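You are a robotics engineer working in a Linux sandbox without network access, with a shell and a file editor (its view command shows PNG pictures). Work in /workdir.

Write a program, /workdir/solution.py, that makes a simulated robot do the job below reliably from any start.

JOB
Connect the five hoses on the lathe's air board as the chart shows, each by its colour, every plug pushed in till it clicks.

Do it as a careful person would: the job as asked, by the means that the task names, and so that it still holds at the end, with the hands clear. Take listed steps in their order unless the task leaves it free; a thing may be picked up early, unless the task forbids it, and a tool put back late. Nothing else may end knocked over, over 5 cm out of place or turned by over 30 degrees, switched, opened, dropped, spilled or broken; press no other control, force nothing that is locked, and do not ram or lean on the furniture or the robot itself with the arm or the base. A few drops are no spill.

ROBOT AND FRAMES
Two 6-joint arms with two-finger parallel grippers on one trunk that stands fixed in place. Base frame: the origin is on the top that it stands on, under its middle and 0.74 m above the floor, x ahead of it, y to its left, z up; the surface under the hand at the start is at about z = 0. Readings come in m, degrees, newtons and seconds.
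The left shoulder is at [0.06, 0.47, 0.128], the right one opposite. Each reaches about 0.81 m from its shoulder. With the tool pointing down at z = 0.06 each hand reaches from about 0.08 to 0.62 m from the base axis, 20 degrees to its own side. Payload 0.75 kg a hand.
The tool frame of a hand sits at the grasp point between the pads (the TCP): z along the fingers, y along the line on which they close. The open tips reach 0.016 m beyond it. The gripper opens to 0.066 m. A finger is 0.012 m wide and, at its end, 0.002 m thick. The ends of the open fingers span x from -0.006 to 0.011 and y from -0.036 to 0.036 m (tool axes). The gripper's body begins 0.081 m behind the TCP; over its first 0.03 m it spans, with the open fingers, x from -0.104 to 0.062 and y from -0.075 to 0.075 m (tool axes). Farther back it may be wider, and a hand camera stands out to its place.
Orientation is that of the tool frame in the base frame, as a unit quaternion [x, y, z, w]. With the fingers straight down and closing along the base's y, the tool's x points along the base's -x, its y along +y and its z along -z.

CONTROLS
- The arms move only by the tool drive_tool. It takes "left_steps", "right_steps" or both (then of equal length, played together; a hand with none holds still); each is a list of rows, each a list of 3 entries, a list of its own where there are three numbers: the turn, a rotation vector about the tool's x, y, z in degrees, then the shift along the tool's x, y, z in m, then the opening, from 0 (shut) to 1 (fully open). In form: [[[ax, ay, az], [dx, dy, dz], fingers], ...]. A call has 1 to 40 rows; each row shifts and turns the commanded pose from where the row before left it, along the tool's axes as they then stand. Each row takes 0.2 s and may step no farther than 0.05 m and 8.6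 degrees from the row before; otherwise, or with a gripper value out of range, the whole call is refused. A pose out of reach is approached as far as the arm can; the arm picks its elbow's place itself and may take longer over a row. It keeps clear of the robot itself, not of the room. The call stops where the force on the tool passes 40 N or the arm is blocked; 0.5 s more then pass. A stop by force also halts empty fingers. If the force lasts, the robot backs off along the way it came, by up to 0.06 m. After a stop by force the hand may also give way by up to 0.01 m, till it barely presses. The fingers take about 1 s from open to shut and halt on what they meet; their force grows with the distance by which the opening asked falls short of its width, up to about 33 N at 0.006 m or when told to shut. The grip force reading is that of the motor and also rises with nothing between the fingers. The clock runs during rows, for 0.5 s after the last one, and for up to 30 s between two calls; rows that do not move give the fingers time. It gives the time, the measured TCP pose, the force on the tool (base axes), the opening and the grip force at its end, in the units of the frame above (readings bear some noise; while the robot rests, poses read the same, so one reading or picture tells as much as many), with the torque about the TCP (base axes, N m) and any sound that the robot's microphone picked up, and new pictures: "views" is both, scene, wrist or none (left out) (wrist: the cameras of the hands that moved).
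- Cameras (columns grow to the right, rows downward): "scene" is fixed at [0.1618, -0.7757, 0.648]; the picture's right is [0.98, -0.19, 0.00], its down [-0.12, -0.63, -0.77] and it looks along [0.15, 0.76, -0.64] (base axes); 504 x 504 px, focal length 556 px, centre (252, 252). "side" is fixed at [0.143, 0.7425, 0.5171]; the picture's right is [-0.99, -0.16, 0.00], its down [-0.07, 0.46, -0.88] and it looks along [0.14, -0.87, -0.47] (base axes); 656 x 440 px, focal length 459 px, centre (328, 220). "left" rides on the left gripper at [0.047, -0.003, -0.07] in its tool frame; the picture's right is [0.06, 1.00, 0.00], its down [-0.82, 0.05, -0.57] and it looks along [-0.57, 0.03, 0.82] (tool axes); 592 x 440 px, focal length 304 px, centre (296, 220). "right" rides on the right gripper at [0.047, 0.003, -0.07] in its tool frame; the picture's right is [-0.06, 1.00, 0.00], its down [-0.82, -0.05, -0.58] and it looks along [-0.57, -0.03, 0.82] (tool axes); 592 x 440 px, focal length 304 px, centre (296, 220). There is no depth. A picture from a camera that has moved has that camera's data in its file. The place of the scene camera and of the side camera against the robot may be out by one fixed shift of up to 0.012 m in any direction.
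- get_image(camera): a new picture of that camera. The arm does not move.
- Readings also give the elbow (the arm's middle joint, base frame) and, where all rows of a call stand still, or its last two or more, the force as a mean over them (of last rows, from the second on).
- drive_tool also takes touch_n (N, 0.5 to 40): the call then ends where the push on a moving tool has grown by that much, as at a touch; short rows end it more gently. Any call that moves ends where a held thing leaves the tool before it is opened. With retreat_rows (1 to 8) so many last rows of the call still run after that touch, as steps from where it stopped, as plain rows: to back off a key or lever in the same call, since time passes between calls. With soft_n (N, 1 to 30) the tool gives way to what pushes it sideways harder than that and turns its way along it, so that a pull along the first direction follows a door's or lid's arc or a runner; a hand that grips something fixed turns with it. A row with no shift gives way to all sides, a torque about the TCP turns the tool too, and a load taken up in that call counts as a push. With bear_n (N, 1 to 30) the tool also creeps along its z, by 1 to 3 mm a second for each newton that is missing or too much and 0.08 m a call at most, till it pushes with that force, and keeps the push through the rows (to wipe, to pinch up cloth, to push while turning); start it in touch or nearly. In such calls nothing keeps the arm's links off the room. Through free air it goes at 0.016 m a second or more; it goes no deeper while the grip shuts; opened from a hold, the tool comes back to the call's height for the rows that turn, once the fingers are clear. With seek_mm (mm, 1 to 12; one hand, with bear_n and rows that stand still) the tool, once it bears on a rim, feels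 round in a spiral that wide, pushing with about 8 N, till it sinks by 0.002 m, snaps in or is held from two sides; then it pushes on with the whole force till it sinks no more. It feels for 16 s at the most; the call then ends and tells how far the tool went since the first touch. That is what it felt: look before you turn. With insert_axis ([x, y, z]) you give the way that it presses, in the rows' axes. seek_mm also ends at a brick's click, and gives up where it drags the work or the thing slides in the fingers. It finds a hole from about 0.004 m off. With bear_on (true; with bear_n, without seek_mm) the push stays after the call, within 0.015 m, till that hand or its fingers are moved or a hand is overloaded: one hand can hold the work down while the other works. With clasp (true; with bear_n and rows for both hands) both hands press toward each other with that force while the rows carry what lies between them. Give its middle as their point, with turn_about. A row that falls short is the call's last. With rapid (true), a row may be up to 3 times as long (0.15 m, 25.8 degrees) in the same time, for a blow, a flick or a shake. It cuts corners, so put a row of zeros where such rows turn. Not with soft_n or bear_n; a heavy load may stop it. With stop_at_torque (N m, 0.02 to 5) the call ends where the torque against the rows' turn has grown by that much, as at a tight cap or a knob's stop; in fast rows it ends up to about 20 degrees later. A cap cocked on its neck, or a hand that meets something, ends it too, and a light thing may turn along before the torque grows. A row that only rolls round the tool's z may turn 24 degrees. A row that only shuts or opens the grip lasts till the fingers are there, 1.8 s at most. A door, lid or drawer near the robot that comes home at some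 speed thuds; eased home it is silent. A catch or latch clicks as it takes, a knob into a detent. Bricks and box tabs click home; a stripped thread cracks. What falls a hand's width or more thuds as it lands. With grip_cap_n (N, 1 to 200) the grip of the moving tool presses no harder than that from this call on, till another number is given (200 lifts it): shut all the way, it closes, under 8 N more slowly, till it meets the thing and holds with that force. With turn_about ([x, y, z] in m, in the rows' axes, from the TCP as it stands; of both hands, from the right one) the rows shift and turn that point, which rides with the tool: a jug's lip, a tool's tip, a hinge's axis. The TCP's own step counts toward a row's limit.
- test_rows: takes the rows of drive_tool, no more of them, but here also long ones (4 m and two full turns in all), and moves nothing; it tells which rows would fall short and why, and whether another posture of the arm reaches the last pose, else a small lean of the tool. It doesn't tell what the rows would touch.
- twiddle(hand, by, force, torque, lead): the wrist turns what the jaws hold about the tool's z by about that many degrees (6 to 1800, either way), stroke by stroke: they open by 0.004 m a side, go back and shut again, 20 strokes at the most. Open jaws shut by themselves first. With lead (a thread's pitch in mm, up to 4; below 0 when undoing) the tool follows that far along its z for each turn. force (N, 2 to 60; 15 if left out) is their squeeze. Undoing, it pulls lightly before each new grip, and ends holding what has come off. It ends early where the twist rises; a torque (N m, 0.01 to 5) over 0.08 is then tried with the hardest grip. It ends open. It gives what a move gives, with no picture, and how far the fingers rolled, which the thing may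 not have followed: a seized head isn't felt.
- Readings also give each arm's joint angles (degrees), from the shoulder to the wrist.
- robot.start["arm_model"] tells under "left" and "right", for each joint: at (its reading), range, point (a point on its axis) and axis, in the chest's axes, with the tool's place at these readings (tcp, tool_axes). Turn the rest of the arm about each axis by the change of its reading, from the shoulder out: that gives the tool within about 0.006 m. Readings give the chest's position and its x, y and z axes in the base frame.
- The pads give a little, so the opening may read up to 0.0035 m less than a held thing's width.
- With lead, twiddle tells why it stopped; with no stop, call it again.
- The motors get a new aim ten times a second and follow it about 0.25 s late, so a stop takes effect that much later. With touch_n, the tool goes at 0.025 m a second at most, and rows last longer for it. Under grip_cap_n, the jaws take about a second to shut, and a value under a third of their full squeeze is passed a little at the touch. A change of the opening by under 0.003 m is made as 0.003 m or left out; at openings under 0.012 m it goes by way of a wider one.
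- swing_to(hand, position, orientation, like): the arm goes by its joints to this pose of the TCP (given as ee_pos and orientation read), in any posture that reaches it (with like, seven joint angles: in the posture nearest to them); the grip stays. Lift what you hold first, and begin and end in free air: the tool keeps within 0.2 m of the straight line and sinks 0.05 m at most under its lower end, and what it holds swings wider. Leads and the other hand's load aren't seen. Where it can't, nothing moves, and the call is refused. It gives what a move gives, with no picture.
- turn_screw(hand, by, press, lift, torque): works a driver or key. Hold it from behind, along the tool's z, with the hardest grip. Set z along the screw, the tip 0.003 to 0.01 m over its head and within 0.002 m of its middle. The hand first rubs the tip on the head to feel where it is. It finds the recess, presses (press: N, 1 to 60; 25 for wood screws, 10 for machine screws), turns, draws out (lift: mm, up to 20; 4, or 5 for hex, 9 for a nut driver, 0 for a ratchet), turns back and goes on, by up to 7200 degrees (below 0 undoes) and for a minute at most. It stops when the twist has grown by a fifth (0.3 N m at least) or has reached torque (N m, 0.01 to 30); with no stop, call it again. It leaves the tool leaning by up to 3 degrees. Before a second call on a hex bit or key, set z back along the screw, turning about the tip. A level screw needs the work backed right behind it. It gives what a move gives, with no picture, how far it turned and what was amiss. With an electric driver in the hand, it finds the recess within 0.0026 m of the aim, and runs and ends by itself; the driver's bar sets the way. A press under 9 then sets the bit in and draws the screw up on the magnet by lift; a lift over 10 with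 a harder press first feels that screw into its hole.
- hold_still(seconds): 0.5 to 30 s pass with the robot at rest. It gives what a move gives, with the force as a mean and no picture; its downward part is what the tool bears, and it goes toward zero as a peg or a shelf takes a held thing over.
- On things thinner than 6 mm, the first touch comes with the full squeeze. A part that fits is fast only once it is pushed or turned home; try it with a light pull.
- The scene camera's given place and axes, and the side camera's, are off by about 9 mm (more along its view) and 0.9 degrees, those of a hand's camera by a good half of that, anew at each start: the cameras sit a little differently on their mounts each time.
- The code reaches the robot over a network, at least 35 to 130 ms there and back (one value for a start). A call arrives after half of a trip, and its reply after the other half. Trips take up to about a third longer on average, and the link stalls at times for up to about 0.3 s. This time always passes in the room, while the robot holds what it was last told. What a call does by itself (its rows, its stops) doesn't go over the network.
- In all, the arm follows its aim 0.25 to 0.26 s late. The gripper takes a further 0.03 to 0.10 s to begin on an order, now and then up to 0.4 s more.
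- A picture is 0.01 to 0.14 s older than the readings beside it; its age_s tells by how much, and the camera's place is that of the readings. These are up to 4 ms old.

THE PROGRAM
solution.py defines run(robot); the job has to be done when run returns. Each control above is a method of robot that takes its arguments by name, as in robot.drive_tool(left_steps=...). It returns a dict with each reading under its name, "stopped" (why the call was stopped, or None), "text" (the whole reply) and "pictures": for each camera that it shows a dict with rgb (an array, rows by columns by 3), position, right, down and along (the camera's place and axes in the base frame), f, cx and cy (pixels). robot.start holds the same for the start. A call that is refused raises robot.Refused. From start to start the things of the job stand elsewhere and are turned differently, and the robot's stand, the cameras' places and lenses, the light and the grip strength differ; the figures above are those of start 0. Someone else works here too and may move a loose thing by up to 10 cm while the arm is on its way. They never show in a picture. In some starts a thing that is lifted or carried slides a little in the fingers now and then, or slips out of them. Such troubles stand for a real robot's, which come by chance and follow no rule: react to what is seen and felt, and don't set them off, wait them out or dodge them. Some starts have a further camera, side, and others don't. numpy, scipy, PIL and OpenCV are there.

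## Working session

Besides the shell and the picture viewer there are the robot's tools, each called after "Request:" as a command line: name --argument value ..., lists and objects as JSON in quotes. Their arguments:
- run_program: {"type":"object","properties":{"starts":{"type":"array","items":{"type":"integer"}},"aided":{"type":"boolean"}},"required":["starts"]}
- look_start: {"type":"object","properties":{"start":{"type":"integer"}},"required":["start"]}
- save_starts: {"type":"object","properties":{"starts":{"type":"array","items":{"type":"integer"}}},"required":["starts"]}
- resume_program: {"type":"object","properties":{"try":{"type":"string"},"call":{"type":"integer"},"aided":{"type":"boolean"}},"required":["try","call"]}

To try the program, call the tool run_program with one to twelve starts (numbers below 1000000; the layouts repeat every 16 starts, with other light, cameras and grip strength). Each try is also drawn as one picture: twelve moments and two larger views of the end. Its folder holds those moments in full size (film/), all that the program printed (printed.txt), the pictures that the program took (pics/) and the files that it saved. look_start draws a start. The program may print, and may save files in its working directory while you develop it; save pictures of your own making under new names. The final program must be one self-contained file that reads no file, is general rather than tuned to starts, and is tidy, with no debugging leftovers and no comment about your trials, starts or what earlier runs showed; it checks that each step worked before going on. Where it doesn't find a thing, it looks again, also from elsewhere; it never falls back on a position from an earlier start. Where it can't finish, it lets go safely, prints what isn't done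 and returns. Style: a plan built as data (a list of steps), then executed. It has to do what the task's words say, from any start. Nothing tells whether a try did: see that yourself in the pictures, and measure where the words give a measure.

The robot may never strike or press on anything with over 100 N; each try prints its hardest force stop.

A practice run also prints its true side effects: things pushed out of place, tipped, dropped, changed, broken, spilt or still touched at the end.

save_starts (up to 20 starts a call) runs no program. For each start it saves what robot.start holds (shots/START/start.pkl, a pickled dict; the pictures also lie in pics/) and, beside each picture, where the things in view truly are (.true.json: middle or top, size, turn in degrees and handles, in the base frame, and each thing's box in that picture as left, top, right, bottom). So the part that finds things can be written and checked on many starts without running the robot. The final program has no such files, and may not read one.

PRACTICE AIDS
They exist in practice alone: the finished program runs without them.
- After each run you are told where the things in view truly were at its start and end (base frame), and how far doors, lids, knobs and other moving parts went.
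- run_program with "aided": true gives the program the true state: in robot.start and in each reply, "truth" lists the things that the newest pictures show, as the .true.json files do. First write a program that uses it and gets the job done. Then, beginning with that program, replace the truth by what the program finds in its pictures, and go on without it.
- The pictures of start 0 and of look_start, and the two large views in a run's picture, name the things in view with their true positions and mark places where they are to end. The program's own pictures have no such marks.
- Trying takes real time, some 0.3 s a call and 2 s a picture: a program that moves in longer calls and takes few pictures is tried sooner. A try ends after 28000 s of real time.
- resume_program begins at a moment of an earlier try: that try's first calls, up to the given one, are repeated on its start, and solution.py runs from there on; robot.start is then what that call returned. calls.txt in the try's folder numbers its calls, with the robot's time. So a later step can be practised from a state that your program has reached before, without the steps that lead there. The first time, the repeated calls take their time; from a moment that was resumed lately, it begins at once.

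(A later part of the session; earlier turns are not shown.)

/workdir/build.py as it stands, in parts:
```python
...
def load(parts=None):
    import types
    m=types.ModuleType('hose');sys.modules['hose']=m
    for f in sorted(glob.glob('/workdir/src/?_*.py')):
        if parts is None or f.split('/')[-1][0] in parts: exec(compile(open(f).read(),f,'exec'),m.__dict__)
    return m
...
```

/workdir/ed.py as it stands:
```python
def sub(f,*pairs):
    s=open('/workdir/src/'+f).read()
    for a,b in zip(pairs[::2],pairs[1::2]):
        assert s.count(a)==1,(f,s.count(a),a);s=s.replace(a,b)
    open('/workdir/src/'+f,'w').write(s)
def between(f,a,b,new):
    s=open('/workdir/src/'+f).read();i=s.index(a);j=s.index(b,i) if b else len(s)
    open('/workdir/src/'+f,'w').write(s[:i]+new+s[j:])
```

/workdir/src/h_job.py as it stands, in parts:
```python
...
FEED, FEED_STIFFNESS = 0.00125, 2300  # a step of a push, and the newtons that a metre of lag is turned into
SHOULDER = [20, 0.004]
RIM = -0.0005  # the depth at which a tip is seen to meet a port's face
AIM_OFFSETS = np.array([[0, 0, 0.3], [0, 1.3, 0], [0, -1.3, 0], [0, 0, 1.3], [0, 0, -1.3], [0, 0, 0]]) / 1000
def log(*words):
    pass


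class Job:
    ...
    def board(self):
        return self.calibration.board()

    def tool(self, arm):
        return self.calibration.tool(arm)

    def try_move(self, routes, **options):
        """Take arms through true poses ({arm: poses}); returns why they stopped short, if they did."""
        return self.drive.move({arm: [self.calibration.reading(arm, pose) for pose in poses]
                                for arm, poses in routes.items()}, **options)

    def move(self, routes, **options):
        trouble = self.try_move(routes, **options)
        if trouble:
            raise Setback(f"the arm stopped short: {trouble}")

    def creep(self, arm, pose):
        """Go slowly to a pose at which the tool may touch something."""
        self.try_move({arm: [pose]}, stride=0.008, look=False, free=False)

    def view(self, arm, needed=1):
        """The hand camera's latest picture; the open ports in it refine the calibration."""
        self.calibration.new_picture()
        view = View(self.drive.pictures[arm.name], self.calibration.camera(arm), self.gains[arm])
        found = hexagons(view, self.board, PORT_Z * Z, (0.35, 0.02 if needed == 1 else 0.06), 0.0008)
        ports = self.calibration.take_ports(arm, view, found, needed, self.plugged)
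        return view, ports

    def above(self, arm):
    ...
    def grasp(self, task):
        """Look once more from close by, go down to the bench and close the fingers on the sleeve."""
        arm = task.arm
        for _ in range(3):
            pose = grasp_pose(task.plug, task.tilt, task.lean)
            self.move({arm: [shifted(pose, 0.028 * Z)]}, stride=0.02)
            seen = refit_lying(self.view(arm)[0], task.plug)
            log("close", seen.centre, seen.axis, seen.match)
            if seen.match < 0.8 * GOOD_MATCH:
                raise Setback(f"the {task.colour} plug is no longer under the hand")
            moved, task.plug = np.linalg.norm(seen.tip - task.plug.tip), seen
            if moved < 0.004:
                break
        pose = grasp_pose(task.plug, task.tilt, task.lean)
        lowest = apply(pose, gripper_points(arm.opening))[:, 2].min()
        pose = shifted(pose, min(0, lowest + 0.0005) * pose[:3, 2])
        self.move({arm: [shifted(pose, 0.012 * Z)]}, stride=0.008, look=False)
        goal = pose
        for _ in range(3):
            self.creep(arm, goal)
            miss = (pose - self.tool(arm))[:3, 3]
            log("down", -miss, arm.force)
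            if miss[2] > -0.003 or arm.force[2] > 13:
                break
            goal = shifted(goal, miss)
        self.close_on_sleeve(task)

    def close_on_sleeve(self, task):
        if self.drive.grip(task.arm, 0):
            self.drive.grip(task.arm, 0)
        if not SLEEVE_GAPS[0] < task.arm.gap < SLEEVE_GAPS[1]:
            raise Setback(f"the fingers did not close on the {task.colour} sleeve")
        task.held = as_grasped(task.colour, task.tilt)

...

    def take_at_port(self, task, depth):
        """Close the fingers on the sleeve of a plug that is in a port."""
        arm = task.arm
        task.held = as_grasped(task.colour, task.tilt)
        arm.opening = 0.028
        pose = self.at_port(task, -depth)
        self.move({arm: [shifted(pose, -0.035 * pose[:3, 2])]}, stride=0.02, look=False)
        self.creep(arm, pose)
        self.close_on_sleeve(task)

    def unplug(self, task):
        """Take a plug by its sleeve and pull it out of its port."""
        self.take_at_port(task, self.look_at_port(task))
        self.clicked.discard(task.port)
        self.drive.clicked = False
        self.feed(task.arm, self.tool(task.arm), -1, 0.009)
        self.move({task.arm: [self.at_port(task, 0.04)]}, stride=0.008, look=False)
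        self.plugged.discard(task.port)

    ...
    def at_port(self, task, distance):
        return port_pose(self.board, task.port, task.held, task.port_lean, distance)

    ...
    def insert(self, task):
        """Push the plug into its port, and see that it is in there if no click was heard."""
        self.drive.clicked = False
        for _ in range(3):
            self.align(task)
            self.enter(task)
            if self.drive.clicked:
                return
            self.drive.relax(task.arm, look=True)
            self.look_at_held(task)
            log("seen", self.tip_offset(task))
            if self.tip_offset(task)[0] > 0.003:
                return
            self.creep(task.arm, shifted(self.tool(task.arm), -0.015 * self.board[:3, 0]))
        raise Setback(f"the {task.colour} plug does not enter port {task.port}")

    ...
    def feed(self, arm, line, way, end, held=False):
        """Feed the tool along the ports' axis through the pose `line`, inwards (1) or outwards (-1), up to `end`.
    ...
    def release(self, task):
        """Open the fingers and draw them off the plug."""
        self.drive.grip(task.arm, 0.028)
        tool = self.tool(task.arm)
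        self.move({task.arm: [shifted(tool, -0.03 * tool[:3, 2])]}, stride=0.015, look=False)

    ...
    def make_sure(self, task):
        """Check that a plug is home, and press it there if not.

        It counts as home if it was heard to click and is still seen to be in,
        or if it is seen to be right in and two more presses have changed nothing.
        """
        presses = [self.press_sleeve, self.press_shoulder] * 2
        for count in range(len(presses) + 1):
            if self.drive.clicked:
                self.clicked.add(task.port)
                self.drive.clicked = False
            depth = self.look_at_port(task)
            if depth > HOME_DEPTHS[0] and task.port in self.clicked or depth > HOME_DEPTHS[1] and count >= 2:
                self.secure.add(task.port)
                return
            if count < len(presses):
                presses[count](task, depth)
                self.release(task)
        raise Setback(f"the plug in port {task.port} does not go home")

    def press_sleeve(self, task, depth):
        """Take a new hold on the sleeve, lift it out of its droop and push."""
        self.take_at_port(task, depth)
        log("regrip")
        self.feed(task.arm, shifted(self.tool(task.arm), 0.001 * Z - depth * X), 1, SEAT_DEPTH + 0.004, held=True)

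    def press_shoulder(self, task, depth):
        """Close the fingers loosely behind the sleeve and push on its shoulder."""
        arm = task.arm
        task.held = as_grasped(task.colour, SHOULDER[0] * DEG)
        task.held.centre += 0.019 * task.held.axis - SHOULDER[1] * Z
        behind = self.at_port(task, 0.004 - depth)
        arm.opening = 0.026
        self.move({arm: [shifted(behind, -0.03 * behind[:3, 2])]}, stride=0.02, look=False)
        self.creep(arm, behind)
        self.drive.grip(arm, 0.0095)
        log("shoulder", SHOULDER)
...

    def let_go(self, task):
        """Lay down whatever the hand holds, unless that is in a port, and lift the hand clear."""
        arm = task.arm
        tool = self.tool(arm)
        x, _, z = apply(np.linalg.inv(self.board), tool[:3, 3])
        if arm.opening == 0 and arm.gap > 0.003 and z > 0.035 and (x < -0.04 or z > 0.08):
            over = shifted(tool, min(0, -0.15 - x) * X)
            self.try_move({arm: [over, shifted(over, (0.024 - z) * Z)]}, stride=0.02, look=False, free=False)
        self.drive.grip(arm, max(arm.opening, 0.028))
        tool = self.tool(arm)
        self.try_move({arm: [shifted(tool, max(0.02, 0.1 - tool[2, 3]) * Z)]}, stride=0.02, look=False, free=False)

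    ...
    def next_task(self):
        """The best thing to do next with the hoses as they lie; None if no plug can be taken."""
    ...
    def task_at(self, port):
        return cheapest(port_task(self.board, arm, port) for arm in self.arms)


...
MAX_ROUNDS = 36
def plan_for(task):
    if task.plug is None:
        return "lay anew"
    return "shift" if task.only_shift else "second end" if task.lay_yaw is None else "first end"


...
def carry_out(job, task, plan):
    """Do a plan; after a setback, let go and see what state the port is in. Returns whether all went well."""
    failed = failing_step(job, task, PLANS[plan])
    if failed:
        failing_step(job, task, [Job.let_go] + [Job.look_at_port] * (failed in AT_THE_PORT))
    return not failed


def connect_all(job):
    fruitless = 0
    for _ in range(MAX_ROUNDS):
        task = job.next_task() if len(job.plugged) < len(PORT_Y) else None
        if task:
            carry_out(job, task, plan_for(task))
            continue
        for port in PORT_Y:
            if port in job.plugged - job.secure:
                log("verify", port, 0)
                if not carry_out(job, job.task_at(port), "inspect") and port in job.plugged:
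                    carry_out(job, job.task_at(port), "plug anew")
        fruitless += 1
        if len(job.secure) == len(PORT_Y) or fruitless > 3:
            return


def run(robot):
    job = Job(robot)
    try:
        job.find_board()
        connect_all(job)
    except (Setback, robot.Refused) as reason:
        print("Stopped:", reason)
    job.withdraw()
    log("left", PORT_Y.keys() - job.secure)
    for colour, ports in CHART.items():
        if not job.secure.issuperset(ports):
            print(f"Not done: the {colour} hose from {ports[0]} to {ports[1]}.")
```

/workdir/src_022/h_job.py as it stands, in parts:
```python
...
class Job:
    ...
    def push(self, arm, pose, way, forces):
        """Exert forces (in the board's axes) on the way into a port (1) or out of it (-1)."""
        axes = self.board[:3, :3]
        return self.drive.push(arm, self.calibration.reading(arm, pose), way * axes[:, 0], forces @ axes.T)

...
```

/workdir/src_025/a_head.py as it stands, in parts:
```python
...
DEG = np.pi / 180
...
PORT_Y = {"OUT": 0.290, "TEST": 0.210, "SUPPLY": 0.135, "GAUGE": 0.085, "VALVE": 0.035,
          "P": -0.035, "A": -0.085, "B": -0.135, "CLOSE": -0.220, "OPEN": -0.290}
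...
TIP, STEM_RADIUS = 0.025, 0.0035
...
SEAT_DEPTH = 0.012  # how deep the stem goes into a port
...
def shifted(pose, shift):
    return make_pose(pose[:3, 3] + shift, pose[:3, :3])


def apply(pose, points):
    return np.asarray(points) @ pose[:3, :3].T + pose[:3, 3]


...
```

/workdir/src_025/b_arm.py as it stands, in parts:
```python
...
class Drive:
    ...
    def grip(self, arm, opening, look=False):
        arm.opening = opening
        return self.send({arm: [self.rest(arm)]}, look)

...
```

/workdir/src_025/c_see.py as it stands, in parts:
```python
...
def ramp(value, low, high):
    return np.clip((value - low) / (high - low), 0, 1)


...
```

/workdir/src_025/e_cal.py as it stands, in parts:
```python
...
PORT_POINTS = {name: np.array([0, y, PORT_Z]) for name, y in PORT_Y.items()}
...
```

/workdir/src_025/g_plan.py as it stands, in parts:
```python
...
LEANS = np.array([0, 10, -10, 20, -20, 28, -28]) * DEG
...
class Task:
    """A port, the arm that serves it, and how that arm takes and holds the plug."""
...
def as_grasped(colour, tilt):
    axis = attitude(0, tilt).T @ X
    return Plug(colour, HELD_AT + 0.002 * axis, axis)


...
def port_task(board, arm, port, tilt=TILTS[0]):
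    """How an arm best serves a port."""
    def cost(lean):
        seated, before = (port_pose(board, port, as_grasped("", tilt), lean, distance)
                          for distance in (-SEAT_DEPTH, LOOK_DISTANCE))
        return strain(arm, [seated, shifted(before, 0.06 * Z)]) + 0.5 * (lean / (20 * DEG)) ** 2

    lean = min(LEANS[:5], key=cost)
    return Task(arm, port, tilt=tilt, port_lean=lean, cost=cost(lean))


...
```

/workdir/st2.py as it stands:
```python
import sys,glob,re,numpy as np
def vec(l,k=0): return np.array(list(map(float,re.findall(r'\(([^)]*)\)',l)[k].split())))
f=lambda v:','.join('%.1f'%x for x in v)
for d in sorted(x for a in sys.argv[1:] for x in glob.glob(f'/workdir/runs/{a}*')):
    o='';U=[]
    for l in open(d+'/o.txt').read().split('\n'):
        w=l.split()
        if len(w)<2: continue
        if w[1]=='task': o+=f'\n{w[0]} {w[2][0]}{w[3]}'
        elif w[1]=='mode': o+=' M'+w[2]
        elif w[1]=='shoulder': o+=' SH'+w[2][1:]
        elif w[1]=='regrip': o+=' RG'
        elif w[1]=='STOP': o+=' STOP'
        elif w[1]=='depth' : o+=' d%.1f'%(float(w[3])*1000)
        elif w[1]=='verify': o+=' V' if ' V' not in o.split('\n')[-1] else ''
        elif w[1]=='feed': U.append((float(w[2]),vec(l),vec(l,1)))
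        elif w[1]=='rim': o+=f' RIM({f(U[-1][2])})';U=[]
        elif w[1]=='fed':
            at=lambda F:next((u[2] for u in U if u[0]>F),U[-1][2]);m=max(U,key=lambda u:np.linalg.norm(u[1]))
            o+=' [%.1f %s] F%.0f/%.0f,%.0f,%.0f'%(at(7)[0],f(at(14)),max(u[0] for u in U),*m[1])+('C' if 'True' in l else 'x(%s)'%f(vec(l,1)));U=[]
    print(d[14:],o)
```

```bash
cd /workdir; python3 st2.py 026 | sed -E 's/ \[[^]]*\] F[0-9]+\/[-0-9,]+x(\([^)]*\)) d/ \1 d/' | cut -c1-300; python3 rep.py 026_start5; grep -A1 -h "task" runs/026_start5/o.txt | head -0
```

```text
026_start5 
9 lVALVE (4.8,0.7,-0.4) d5.4
50 lP (5.8,0.1,0.2) d6.7 SH13 [6.0 6.4,-0.7,11.3] F27/-19,21,-0x(35.8,13.8,18.8) d8.3 SH13 [6.4 6.6,-0.4,10.4] F21/-13,20,-1x(33.3,7.7,18.9) d8.2
132 rOPEN (5.2,-0.1,0.8) d6.8 SH20 [0.8 7.3,-0.1,-0.8] F30/-34,-3,-2C d11.8
195 rB (5.2,-0.2,0.6) d6.2 RG [6.3 6.6,-0.2,-0.7] F33/-34,-2,-2C d12.3
250 lTEST (6.3,0.5,0.3) d6.8 SH13 [7.3 7.6,0.5,0.9] F22/-30,6,-0C d13.4
310 lGAUGE (7.3,-0.3,0.1) d7.2 SH20 [8.1 8.5,-0.2,5.8] F19/-17,5,-0C d13.3
367 rCLOSE (6.7,0.2,0.4) d7.2 RG [7.1 7.1,-0.3,-0.6] F27/-30,-2,-3C d11.2
425 rA (5.7,0.2,0.6) d6.9 SH13 [5.5 6.2,0.3,-0.2] F26/-33,-6,0C d13.5
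484 lOUT (5.9,0.4,0.4) d6.7 SH20 [8.0 8.7,0.1,-0.6] F24/-32,5,-1C d11.6
545 lSUPPLY (6.6,0.7,0.5) d7.1 RG [7.3 7.8,0.6,-0.6] F24/-27,10,-4C d11.6 V d11.5 d13.4 d13.3 d4.1 d4.1 d2.3 d7.9 RG [8.0 7.9,-0.3,-0.8] F34/-34,-2,-0C d11.8 d12.2 d11.8 d10.9 d11.8 d2.5 d1.9 d-1.6 d-1.6 d-1.5 d-1.5 d-1.6 d-1.3 d-1.5
026_start6 
9 rP [-1.6 -1.5,1.2,-0.2] F12/-19,-11,-0x(-1.5,1.2,-0.2) [-1.6 -1.6,0.7,-0.0] F12/-20,-13,-1x(-1.6,0.7,-0.0) (5.6,0.1,1.1) d7.3 RG [7.3 7.3,0.1,-0.6] F35/-35,-3,-1C d12.4
102 rVALVE (7.2,0.3,0.1) d6.9 SH13 STOP [7.2 7.4,0.4,6.3] F29/-35,-8,-0C d12.0
164 lTEST (5.3,0.3,0.8) d6.5 SH20 [5.9 6.1,-0.4,-0.8] F32/-36,5,-1x(6.8,1.9,-1.4) d6.7 SH20 [6.2 6.4,-0.1,-0.5] F33/-31,-0,1C d13.1
249 lGAUGE (6.8,-0.8,-0.2) d6.6 RG [6.6 6.7,0.5,-0.1] F35/-37,10,-3x(8.8,2.0,0.2) d8.1 SH20 [7.9 8.2,0.3,2.1] F29/-33,10,-1C d13.1
330 lOUT (6.5,-0.0,-0.2) d6.6 SH13 [6.3 6.5,0.5,-0.0] F23/-30,6,0C d11.9
390 lSUPPLY (6.9,0.3,-0.7) d6.7 SH20 [7.6 7.7,-0.2,2.7] F26/-31,7,1C d12.0
451 rCLOSE (5.9,0.6,0.4) d6.6 RG [6.6 6.6,0.0,-0.8] F26/-30,-3,-2C d10.3
507 rA (6.9,0.4,0.3) d7.4 SH13 [6.9 7.2,-0.1,0.8] F22/-27,-6,-0C d13.4
565 rOPEN (6.0,0.6,1.0) d6.9 SH20 [7.8 7.9,0.6,-0.5] F26/-28,-2,-3C d11.2
628 rB (6.4,0.5,0.3) d6.8 RG [6.8 6.9,0.0,-0.9] F32/-32,-1,-2C d12.3 V d11.8 d13.1 d12.1 d12.9 d12.0 d11.8 d13.0 d10.7 d11.1
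026_start7 
9 rCLOSE (5.5,0.2,1.0) d7.3 RG [7.4 7.4,0.2,-1.0] F24/-29,-2,-2C d11.1
65 rA (5.9,0.5,0.7) d7.3 SH13 [4.4 5.3,0.1,0.2] F21/-27,-4,2C d13.1
121 rP (6.1,-0.1,-0.1) d7.0 SH20 [6.2 6.5,-0.2,-0.3] F31/-35,-8,-2x(7.4,-1.1,-0.4) d7.2 SH20 [6.7 6.8,0.2,1.0] F32/-34,-7,-2C d12.7
210 rVALVE (6.8,0.3,0.4) d6.9 RG [6.9 7.8,-0.2,0.2] F29/-35,-8,-1C d11.2
266 lOUT [-3.0 -3.0,-0.7,0.3] F12/-14,7,1x(-3.0,-0.7,0.3) [-3.0 -3.0,0.1,-0.3] F11/-20,8,1x(-3.0,0.1,-0.3) (4.5,-0.1,1.6) d6.5 SH13 [6.3 6.4,-0.2,0.6] F25/-30,5,0C d11.8
353 lSUPPLY (7.0,-0.1,0.7) d7.5 SH20 [7.3 7.5,-1.6,3.7] F22/-21,8,-2C d11.8
411 lTEST (6.2,-0.1,0.9) d7.0 RG [7.0 7.1,-0.7,-0.3] F36/-36,3,-1x(12.7,-0.6,1.1) d8.1 SH20 [7.5 7.7,-0.4,0.7] F23/-26,5,-0C d11.0
496 lGAUGE (6.4,0.0,0.8) d6.3 SH13 [7.3 7.7,-1.1,5.8] F25/-25,6,-2C d13.2
555 rOPEN (5.7,0.4,0.8) d6.5 SH20 [7.0 7.5,0.1,-0.3] F32/-35,-1,-3C d11.8
618 rB (6.5,0.5,0.8) d7.2 RG [7.3 7.5,-0.1,-0.6] F26/-26,-2,-1C d12.7 V d11.0 d11.0 d11.3 d13.0 d11.2 d12.6 d13.1 d13.1 d11.5
026_start5 |9:lVALVE/-10 11x 5.4 !the fingers did not close on the white sleeve |50:lP 11x 6.7 sh0x 8.3 sh0x 8.2 !the fingers did not close on the white sleeve |132:rOPEN 12x 6.8 sh28C 11.8|195:rB 11x 6.2 rg32C 12.3|250:lTEST 12x 6.8 sh19C 13.4|310:lGAUGE 12x 7.2 sh19C 13.3|367:rCLOSE 11x 7.2 rg27C 11.2|425:rA 11x 6.9 sh26C 13.5|484:lOUT 11x 6.7 sh24C 11.6|545:lSUPPLY 11x 7.1 rg23C 11.6|596:V 11.5 13.4 13.3 4.1 !the fingers did not close on the white sleeve  4.1 !the fingers did not close on the white sleeve  2.3 7.9 rg34C 11.8 12.2 11.8 10.9 11.8 2.5 !the fingers did not close on the white sleeve  1.9 !the fingers did not close on the white sleeve  -1.6 -1.6 !the fingers did not close on the white sleeve  -1.5 !the fingers did not close on the white sleeve  -1.5 -1.6 !the fingers did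 not close on the white sleeve  -1.3 !the fingers did not close on the white sleeve  -1.5|680 left [VALVE] 
```

```bash
cd /workdir && grep -E "^(9|2[0-9]|3[0-9]|4[0-9]|50) " runs/026_start5/o.txt | grep -v "feed\|bench" | cut -c1-200; grep -E "^(59[6-9]|6[01][0-9]) " runs/026_start5/o.txt | grep -v "feed\|bench" | cut -c1-200; python3 - <<'E'
import pickle,numpy as np
L=pickle.load(open('/workdir/runs/026_start5/log.pkl','rb'))
for i in list(range(38,50))+list(range(603,612)):
    r=L[i][2];s='left' if i<100 else 'right'
    print(i,L[i][0],r.get(s+'_ee_pos'),r.get(s+'_finger_gap'),r.get('stopped'),[(x['centre'],x['tilt']) for x in r.get('truth') or [] if x['name']=='white hose plug' and r['pictures'] and abs(x['centre'][1]+.025)<.02])
E
```

```text
9 task left VALVE (341.8 202.3 8.0) 20.00 -10.00 0.0000 -2.41 -22.50 
20 held (-1.2 0.4 13.0) (-945.9 3.9 324.5) 0.53 0.0134 [VALVE A]
20 align 0.0012
36 fed False (-20.2 17.5 -1.2) (4.8 0.7 -0.4)
38 held (-0.4 0.3 11.6) (-956.6 1.9 291.3) 0.57 0.0134 [SUPPLY P]
38 seen (3.4 0.0 1.8)
41 depth VALVE 0.0054 0.69 [[0.93 (0.0 -0.0 0.4)]]
44 SETBACK the fingers did not close on the white sleeve
50 task left P (112.2 122.4 7.8) 20.00 0.0000 -20.00 -29.47 None 
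596 depth SUPPLY 0.0116 0.61 [[0.60 (0.0 0.4 -0.9)]]
596 verify OUT 0
597 depth OUT 0.0115 0.62 [[0.76 (0.0 0.3 -0.2)]]
597 verify TEST 0
598 depth TEST 0.0134 0.58 [[0.92 (0.0 0.3 -0.0)]]
598 verify GAUGE 0
599 depth GAUGE 0.0133 0.57 [[0.93 (0.0 0.5 -0.8)]]
599 verify VALVE 0
601 depth VALVE 0.0041 0.59 [[0.94 (0.0 0.7 1.1)]]
604 SETBACK the fingers did not close on the white sleeve
607 depth VALVE 0.0041 0.64 [[0.93 (0.0 0.5 1.2)]]
610 SETBACK the fingers did not close on the white sleeve
613 depth VALVE 0.0023 0.66 [[0.93 (0.0 0.2 0.7)]]
613 verify P 0
614 depth P 0.0079 0.64 [[0.92 (0.0 0.2 0.2)]]
617 regrip
38 drive_tool [0.4002, -0.0289, 0.0572] 0.0134 None [([0.413, -0.025, 0.045], 92)]
39 drive_tool [0.3997, -0.0292, 0.057] 0.0275 None []
40 drive_tool [0.3893, -0.0278, 0.0734] 0.0275 None []
41 drive_tool [0.3877, -0.0304, 0.1158] 0.0656 None [([0.413, -0.025, 0.045], 92)]
42 drive_tool [0.387, -0.0283, 0.0792] 0.0275 None []
43 drive_tool [0.4006, -0.0286, 0.0703] 0.0275 None []
44 drive_tool [0.4012, -0.0275, 0.0682] 0.0 None []
45 drive_tool [0.4012, -0.0275, 0.0679] 0.0282 None []
46 drive_tool [0.4005, -0.0264, 0.0996] 0.0282 None []
47 drive_tool [0.2527, 0.1942, 0.2235] 0.0659 None [([0.413, -0.024, 0.044], 96)]
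48 drive_tool [0.2532, 0.1904, 0.2524] 0.0659 None [([0.413, -0.024, 0.044], 96)]
49 drive_tool [0.2767, 0.1883, 0.2502] 0.0659 None [([0.413, -0.024, 0.044], 96)]
603 drive_tool [0.4, -0.0118, 0.0724] 0.0278 None []
604 drive_tool [0.4002, -0.0115, 0.072] 0.0 None []
605 drive_tool [0.4004, -0.0127, 0.0691] 0.0282 None []
606 drive_tool [0.4011, -0.0147, 0.1019] 0.0282 None []
607 drive_tool [0.3891, -0.0162, 0.116] 0.0659 None [([0.413, -0.024, 0.044], 96)]
608 drive_tool [0.3898, -0.0148, 0.0863] 0.0282 None []
609 drive_tool [0.4008, -0.0115, 0.0723] 0.0282 None []
610 drive_tool [0.4012, -0.0117, 0.0726] 0.0 None []
611 drive_tool [0.4018, -0.0123, 0.071] 0.0282 None []
```

```bash
cd /workdir && python3 - <<'E'
from ed import *
between('h_job.py','    def creep(','    def view(','''    def creep(self, arm, pose):
        """Go slowly to a pose at which the tool may touch something, making up for what it falls short."""
        goal = pose
        for _ in range(3):
            self.try_move({arm: [goal]}, stride=0.008, look=False, free=False)
            miss = (pose - self.tool(arm))[:3, 3]
            log("down", -miss, arm.force)
            if abs(miss[2]) < 0.003 or arm.force[2] > 13:
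                return
            goal = shifted(goal, miss)

''')
between('h_job.py','        goal = pose\n        for _ in range(3):\n            self.creep(arm, goal)','        self.close_on_sleeve(task)','        self.creep(arm, pose)\n')
between('h_job.py','    def take_at_port(','    def unplug(','''    def straddle(self, task, distance):
        """Bring the open fingers down on either side of a plug that is in a port."""
        task.arm.opening = 0.028
        pose = self.at_port(task, distance)
        self.move({task.arm: [shifted(pose, -0.03 * pose[:3, 2])]}, stride=0.01, look=False)
        self.creep(task.arm, pose)

    def take_at_port(self, task, depth):
        """Close the fingers on the sleeve of a plug that is in a port; it droops if it is not far in."""
        droop = 14 * DEG * ramp(depth, 0.008, 0)
        task.held = as_grasped(task.colour, task.tilt + droop / 2)
        task.held.centre -= (0.003 + droop * TIP) * Z
        self.straddle(task, -max(depth, 0.003))
        self.close_on_sleeve(task)
        task.held = as_grasped(task.colour, task.tilt - droop / 2)
        task.held.centre -= 0.003 * Z

''')
between('h_job.py','        presses = [self','            if self.drive.clicked:','''        presses = [self.press_shoulder, self.press_sleeve] * 2
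        for count in range(len(presses) + 1):
''')
sub('h_job.py','''            if count < len(presses):
                presses[count](task, depth)
                self.release(task)
''','''            if count == len(presses) or depth < 0.004:
                break
            presses[count](task, depth)
            self.release(task)
''','SHOULDER = [20, 0.004]\n','')
between('h_job.py','    def press_sleeve(','    def let_go(','''    def press_sleeve(self, task, depth):
        """Take a new hold on the sleeve and push."""
        self.take_at_port(task, depth)
        log("regrip")
        self.feed(task.arm, self.tool(task.arm), 1, SEAT_DEPTH + 0.004 - depth)

    def press_shoulder(self, task, depth):
        """Close the fingers loosely behind the sleeve, their edges upright, and push on its shoulder."""
        task.held = as_grasped(task.colour, 15 * DEG)
        task.held.centre += 0.019 * task.held.axis - 0.004 * Z
        self.straddle(task, 0.004 - depth)
        self.drive.grip(task.arm, 0.0095)
        log("shoulder", [15])
        self.feed(task.arm, self.at_port(task, -depth), 1, SEAT_DEPTH + 0.005 - depth)

''')
between('h_job.py','def connect_all(','def run(','''def settle(job, port):
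    """See to it that the plug in a port is home, plugging it anew if pressing does not help."""
    for plan in ("inspect", "plug anew"):
        if port in job.plugged - job.secure:
            log("verify", port, 0)
            carry_out(job, job.task_at(port), plan)


def connect_all(job):
    fruitless = 0
    for _ in range(MAX_ROUNDS):
        task = job.next_task() if len(job.plugged) < len(PORT_Y) else None
        if task:
            carry_out(job, task, plan_for(task))
            settle(job, task.port)
            continue
        for port in PORT_Y:
            settle(job, port)
        fruitless += 1
        if len(job.secure) == len(PORT_Y) or fruitless > 3:
            return


''')
sub('h_job.py','''    """Do a plan; after a setback, let go and see what state the port is in. Returns whether all went well."""''','''    """Do a plan; after a setback, let go and see what state the port is in."""''','    return not failed\n','',
 'self.creep(task.arm, shifted(self.tool(task.arm), -0.015 * self.board[:3, 0]))','self.try_move({task.arm: [shifted(self.tool(task.arm), -0.015 * X)]}, stride=0.008, look=False, free=False)')
sub('g_plan.py','''    lean = min(LEANS[:5], key=cost)
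    return Task(arm, port, tilt=tilt, port_lean=lean, cost=cost(lean))''','''    lean = min(LEANS[:5], key=cost)
    stretch = ramp(np.linalg.norm((apply(board, PORT_POINTS[port]) - arm.shoulder)[:2]), 0.56, 0.72)
    return Task(arm, port, tilt=tilt, port_lean=lean, cost=cost(lean) + 7 * stretch ** 2)''')
E
grep -n "def ramp" -A3 src/*.py; python3 mk.py; python3 lint.py
```

```text
src/c_see.py:8:def ramp(value, low, high):
src/c_see.py-9-    return np.clip((value - low) / (high - low), 0, 1)
src/c_see.py-10-
src/c_see.py-11-
undefined set()
unused {'__init__', 'words'}
attrs never set set()
long []
```

Request:
run_program --starts '[8,10,11,12]' --aided true

```text
start 8: the program ran to its end; ended at 684 s after 452 calls; force stops 0; side effects: none; picture: runs/027_start8/film.png
truly, at the start (base frame, m): blue hose middle [0.209, 0.19, 0.004]; blue hose plug middle [0.19, 0.36, 0.007], turned -121.0 degrees; blue hose plug middle [0.227, 0.02, 0.007], turned -108.0 degrees; yellow hose middle [0.34, 0.162, 0.004]; yellow hose plug middle [0.39, 0.325, 0.007], turned -137.0 degrees; yellow hose plug middle [0.29, -0.002, 0.007], turned -141.0 degrees; white hose middle [0.329, -0.074, 0.004]; white hose plug middle [0.347, 0.095, 0.007], turned 175.0 degrees; white hose plug middle [0.294, -0.241, 0.009], turned -13.0 degrees; red hose middle [0.23, -0.225, 0.004]; red hose plug middle [0.207, -0.055, 0.007], turned -121.0 degrees; red hose plug middle [0.252, -0.394, 0.007], turned -111.0 degrees; green hose middle [0.365, -0.285, 0.005]; green hose plug middle [0.29, -0.132, 0.008], turned 138.0 degrees; green hose plug middle [0.424, -0.445, 0.007], turned -34.0 degrees; hose chart middle [0.644, -0.06, 0.193], turned -90.0 degrees
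truly, at the end (base frame, m): blue hose middle [0.333, 0.156, 0.039]; blue hose plug middle [0.419, 0.075, 0.046], turned 91.0 degrees; blue hose plug middle [0.419, 0.23, 0.046], turned 82.0 degrees; yellow hose middle [0.332, 0.091, 0.035]; yellow hose plug middle [0.419, 0.15, 0.046], turned -93.0 degrees; yellow hose plug middle [0.42, 0.025, 0.046], turned -87.0 degrees; white hose middle [0.328, -0.059, 0.038]; white hose plug middle [0.42, -0.025, 0.046], turned 89.0 degrees; white hose plug middle [0.42, -0.095, 0.046], turned 92.0 degrees; red hose middle [0.332, -0.21, 0.039]; red hose plug middle [0.419, -0.28, 0.046], turned 91.0 degrees; red hose plug middle [0.42, -0.145, 0.046], turned 42.0 degrees; green hose middle [0.334, -0.27, 0.036]; green hose plug middle [0.419, -0.195, 0.046], turned 96.0 degrees; green hose plug middle [0.419, -0.35, 0.046], turned 71.0 degrees; black filter knob middle [0.1, 0.71, 0.159], turned -90.0 degrees

start 10: the program ran to its end; ended at 650 s after 442 calls; force stops 0; side effects: none; picture: runs/027_start10/film.png
truly, at the start (base frame, m): blue hose middle [0.132, 0.081, 0.004]; blue hose plug middle [0.153, 0.25, 0.007], turned -134.0 degrees; blue hose plug middle [0.11, -0.089, 0.007], turned -121.0 degrees; yellow hose middle [0.197, 0.072, 0.005]; yellow hose plug middle [0.204, 0.243, 0.007], turned -3.0 degrees; yellow hose plug middle [0.198, -0.099, 0.008], turned 171.0 degrees; white hose middle [0.397, -0.098, 0.004]; white hose plug middle [0.4, 0.073, 0.007], turned -125.0 degrees; white hose plug middle [0.394, -0.269, 0.007], turned -123.0 degrees; red hose middle [0.168, -0.165, 0.004]; red hose plug middle [0.217, -0.001, 0.008], turned -23.0 degrees; red hose plug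 middle [0.123, -0.33, 0.007], turned 165.0 degrees; green hose middle [0.244, -0.259, 0.004]; green hose plug middle [0.3, -0.098, 0.007], turned -143.0 degrees; green hose plug middle [0.188, -0.421, 0.007], turned -141.0 degrees; g clamp middle [0.65, 0.4, 0.013], turned -105.0 degrees
truly, at the end (base frame, m): blue hose middle [0.334, 0.156, 0.039]; blue hose plug middle [0.419, 0.075, 0.046], turned 91.0 degrees; blue hose plug middle [0.419, 0.23, 0.046], turned 88.0 degrees; yellow hose middle [0.331, 0.092, 0.035]; yellow hose plug middle [0.419, 0.15, 0.046], turned -95.0 degrees; yellow hose plug middle [0.419, 0.025, 0.046], turned -85.0 degrees; white hose middle [0.328, -0.057, 0.037]; white hose plug middle [0.419, -0.025, 0.046], turned -91.0 degrees; white hose plug middle [0.42, -0.095, 0.046], turned -88.0 degrees; red hose middle [0.332, -0.209, 0.036]; red hose plug middle [0.42, -0.28, 0.046], turned 97.0 degrees; red hose plug middle [0.419, -0.145, 0.046], turned 57.0 degrees; green hose middle [0.334, -0.269, 0.039]; green hose plug middle [0.419, -0.194, 0.046], turned 89.0 degrees; green hose plug middle [0.419, -0.35, 0.046], turned 89.0 degrees; run capacitor middle [0.45, -0.735, 0.044], turned -90.0 degrees

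start 11: the program ran to its end; ended at 679 s after 465 calls; force stops 0; side effects: none; picture: runs/027_start11/film.png
truly, at the start (base frame, m): blue hose middle [0.204, 0.034, 0.004]; blue hose plug middle [0.251, 0.198, 0.007], turned -143.0 degrees; blue hose plug middle [0.156, -0.13, 0.007], turned -130.0 degrees; yellow hose middle [0.288, 0.156, 0.004]; yellow hose plug middle [0.269, 0.326, 0.007], turned -115.0 degrees; yellow hose plug middle [0.306, -0.014, 0.007], turned -119.0 degrees; white hose middle [0.347, -0.052, 0.004]; white hose plug middle [0.369, 0.118, 0.007], turned -131.0 degrees; white hose plug middle [0.325, -0.222, 0.007], turned -129.0 degrees; red hose middle [0.216, -0.246, 0.004]; red hose plug middle [0.251, -0.079, 0.007], turned -141.0 degrees; red hose plug middle [0.182, -0.414, 0.007], turned -131.0 degrees; green hose middle [0.383, -0.32, 0.004]; green hose plug middle [0.369, -0.149, 0.007], turned -119.0 degrees; green hose plug middle [0.398, -0.49, 0.007], turned -117.0 degrees; hose chart middle [0.644, -0.067, 0.193], turned -89.0 degrees
truly, at the end (base frame, m): blue hose middle [0.334, 0.156, 0.039]; blue hose plug middle [0.42, 0.23, 0.046], turned -104.0 degrees; blue hose plug middle [0.419, 0.075, 0.046], turned 134.0 degrees; yellow hose middle [0.331, 0.091, 0.036]; yellow hose plug middle [0.419, 0.15, 0.046], turned 116.0 degrees; yellow hose plug middle [0.419, 0.025, 0.046], turned -71.0 degrees; white hose middle [0.328, -0.057, 0.036]; white hose plug middle [0.42, -0.025, 0.046], turned 92.0 degrees; white hose plug middle [0.419, -0.096, 0.046], turned 25.0 degrees; red hose middle [0.331, -0.21, 0.039]; red hose plug middle [0.419, -0.28, 0.046], turned 119.0 degrees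; red hose plug middle [0.419, -0.145, 0.046], turned -100.0 degrees; green hose middle [0.334, -0.27, 0.036]; green hose plug middle [0.419, -0.195, 0.046], turned 95.0 degrees; green hose plug middle [0.42, -0.35, 0.046], turned 57.0 degrees; black filter knob middle [0.1, 0.71, 0.159], turned -90.0 degrees

start 12: the program ran to its end; ended at 644 s after 435 calls; force stops 0; side effects: none; picture: runs/027_start12/film.png
truly, at the start (base frame, m): blue hose middle [0.379, 0.171, 0.007]; blue hose plug middle [0.333, 0.336, 0.007], turned 22.0 degrees; blue hose plug middle [0.402, 0.002, 0.008], turned -180.0 degrees; yellow hose middle [0.348, 0.211, 0.004]; yellow hose plug middle [0.402, 0.374, 0.007], turned -138.0 degrees; yellow hose plug middle [0.292, 0.05, 0.007], turned -146.0 degrees; white hose middle [0.373, -0.081, 0.004]; white hose plug middle [0.36, 0.09, 0.007], turned -119.0 degrees; white hose plug middle [0.386, -0.251, 0.007], turned -117.0 degrees; red hose middle [0.218, -0.259, 0.004]; red hose plug middle [0.213, -0.088, 0.007], turned -128.0 degrees; red hose plug middle [0.222, -0.43, 0.007], turned -118.0 degrees; green hose middle [0.267, -0.195, 0.004]; green hose plug middle [0.254, -0.024, 0.007], turned -120.0 degrees; green hose plug middle [0.279, -0.365, 0.007], turned -117.0 degrees; hose chart middle [0.644, -0.06, 0.193], turned -90.0 degrees
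truly, at the end (base frame, m): blue hose middle [0.334, 0.154, 0.036]; blue hose plug middle [0.419, 0.23, 0.046], turned -91.0 degrees; blue hose plug middle [0.419, 0.075, 0.046], turned -90.0 degrees; yellow hose middle [0.33, 0.092, 0.038]; yellow hose plug middle [0.419, 0.15, 0.046], turned -100.0 degrees; yellow hose plug middle [0.419, 0.026, 0.046], turned -87.0 degrees; white hose middle [0.328, -0.056, 0.037]; white hose plug middle [0.419, -0.095, 0.046], turned -89.0 degrees; white hose plug middle [0.419, -0.025, 0.046], turned -90.0 degrees; red hose middle [0.332, -0.21, 0.039]; red hose plug middle [0.42, -0.28, 0.046], turned 107.0 degrees; red hose plug middle [0.42, -0.145, 0.046], turned -93.0 degrees; green hose middle [0.335, -0.27, 0.035]; green hose plug middle [0.42, -0.35, 0.046], turned -61.0 degrees; black filter knob middle [0.1, 0.71, 0.159], turned -90.0 degrees; red sealing washer middle [0.1, 0.71, 0.144], turned -90.0 degrees
```

```bash
cd /workdir && ls && wc -l src/*.py && python3 rep.py 027 2>&1 | tail -120
```

```text
__pycache__
an_j.py
an_k.py
anj.py
ank.py
build.py
cal1.pkl
cal1.py
capture.py
colstat.py
dev.py
devrun.py
ed.py
exp2.py
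exp3.py
exp4.py
exp5.py
exp6.py
exp7.py
exp8.py
exp_head.py
kin.py
lint.py
mk.py
mont.py
pics
rep.py
runs
shots
show.py
solution.py
src
src_015
src_017
src_022
src_024
src_025
st.py
st2.py
st3.py
start0
t_bench.py
t_bias.py
t_bias2.py
t_bias3.py
t_cal.py
t_feas.py
t_hand.py
t_held.py
t_plan.py
t_port.py
t_port2.py
t_self.py
t_self2.py
t_survey.py
truthplot.py
v
viewlog.py
vl.py
x9.py
z.py
  101 src/a_head.py
  206 src/b_arm.py
  121 src/c_see.py
  135 src/d_plug.py
  119 src/e_cal.py
   82 src/f_bench.py
  237 src/g_plan.py
  528 src/h_job.py
 1529 total
027_start10 |9:rP/28 23C 12.5|51:rVALVE 20C 11.2|90:lTEST 25C 13.4|135:lGAUGE 20C 12.6|176:rCLOSE 22C 13.7|220:rA 20C 13.6rr|263:lOUT/-10 21C 11.6|306:lSUPPLY 16C 11.7rrrrr|350:rOPEN/-28 19C 11.3|393:rB 26C 12.4|430:V 11.4 11.5 11.8 12.6 11.3 12.5 13.4 13.5 11.5|442 left [] 
027_start11 |9:rP 22C 11.1?|51:rVALVE 22C 12.0?|93:rOPEN 19C 12.0|136:rB 20C 12.4|177:lTEST 23C 12.7|219:lGAUGE ww22C 11.9|290:lOUT 22C 11.9|333:lSUPPLY 18C 11.4|372:rCLOSE 22C 11.5|415:rA 21C 12.8|452:V 11.8 10.9 11.4 11.7 12.1? 10.9? 11.0 11.7 11.1 11.8|465 left [] 
027_start12 |9:rP/-20 22C 11.6|53:rVALVE 20C 11.5|92:lOUT 16C 11.7|134:lSUPPLY 26C 11.4|177:rOPEN 14C 11.8|217:rB 20C 12.0|258:lTEST 23C 10.7|301:lGAUGE 24C 12.7|344:rCLOSE 22C 13.5|387:rA 19C 12.8|423:V 11.8 11.1 11.4 12.7 11.3 11.3 11.7 13.8 11.7|435 left [] 
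027_start8 |9:rP 24C 12.7|53:rVALVE 30C 11.5|97:lTEST/-20 22C 13.4|141:lGAUGE 24C 13.0|182:*rOPEN |194:rOPEN 14C 11.1|234:rB 22C 11.8|275:lOUT 22C 12.0|319:lSUPPLY 24C 11.5|361:rCLOSE 19C 13.5|404:rA 20C 13.2|440:V 11.8 13.2 11.5 12.9 11.3 12.5 11.5 11.2 10.9|452 left [] 
```

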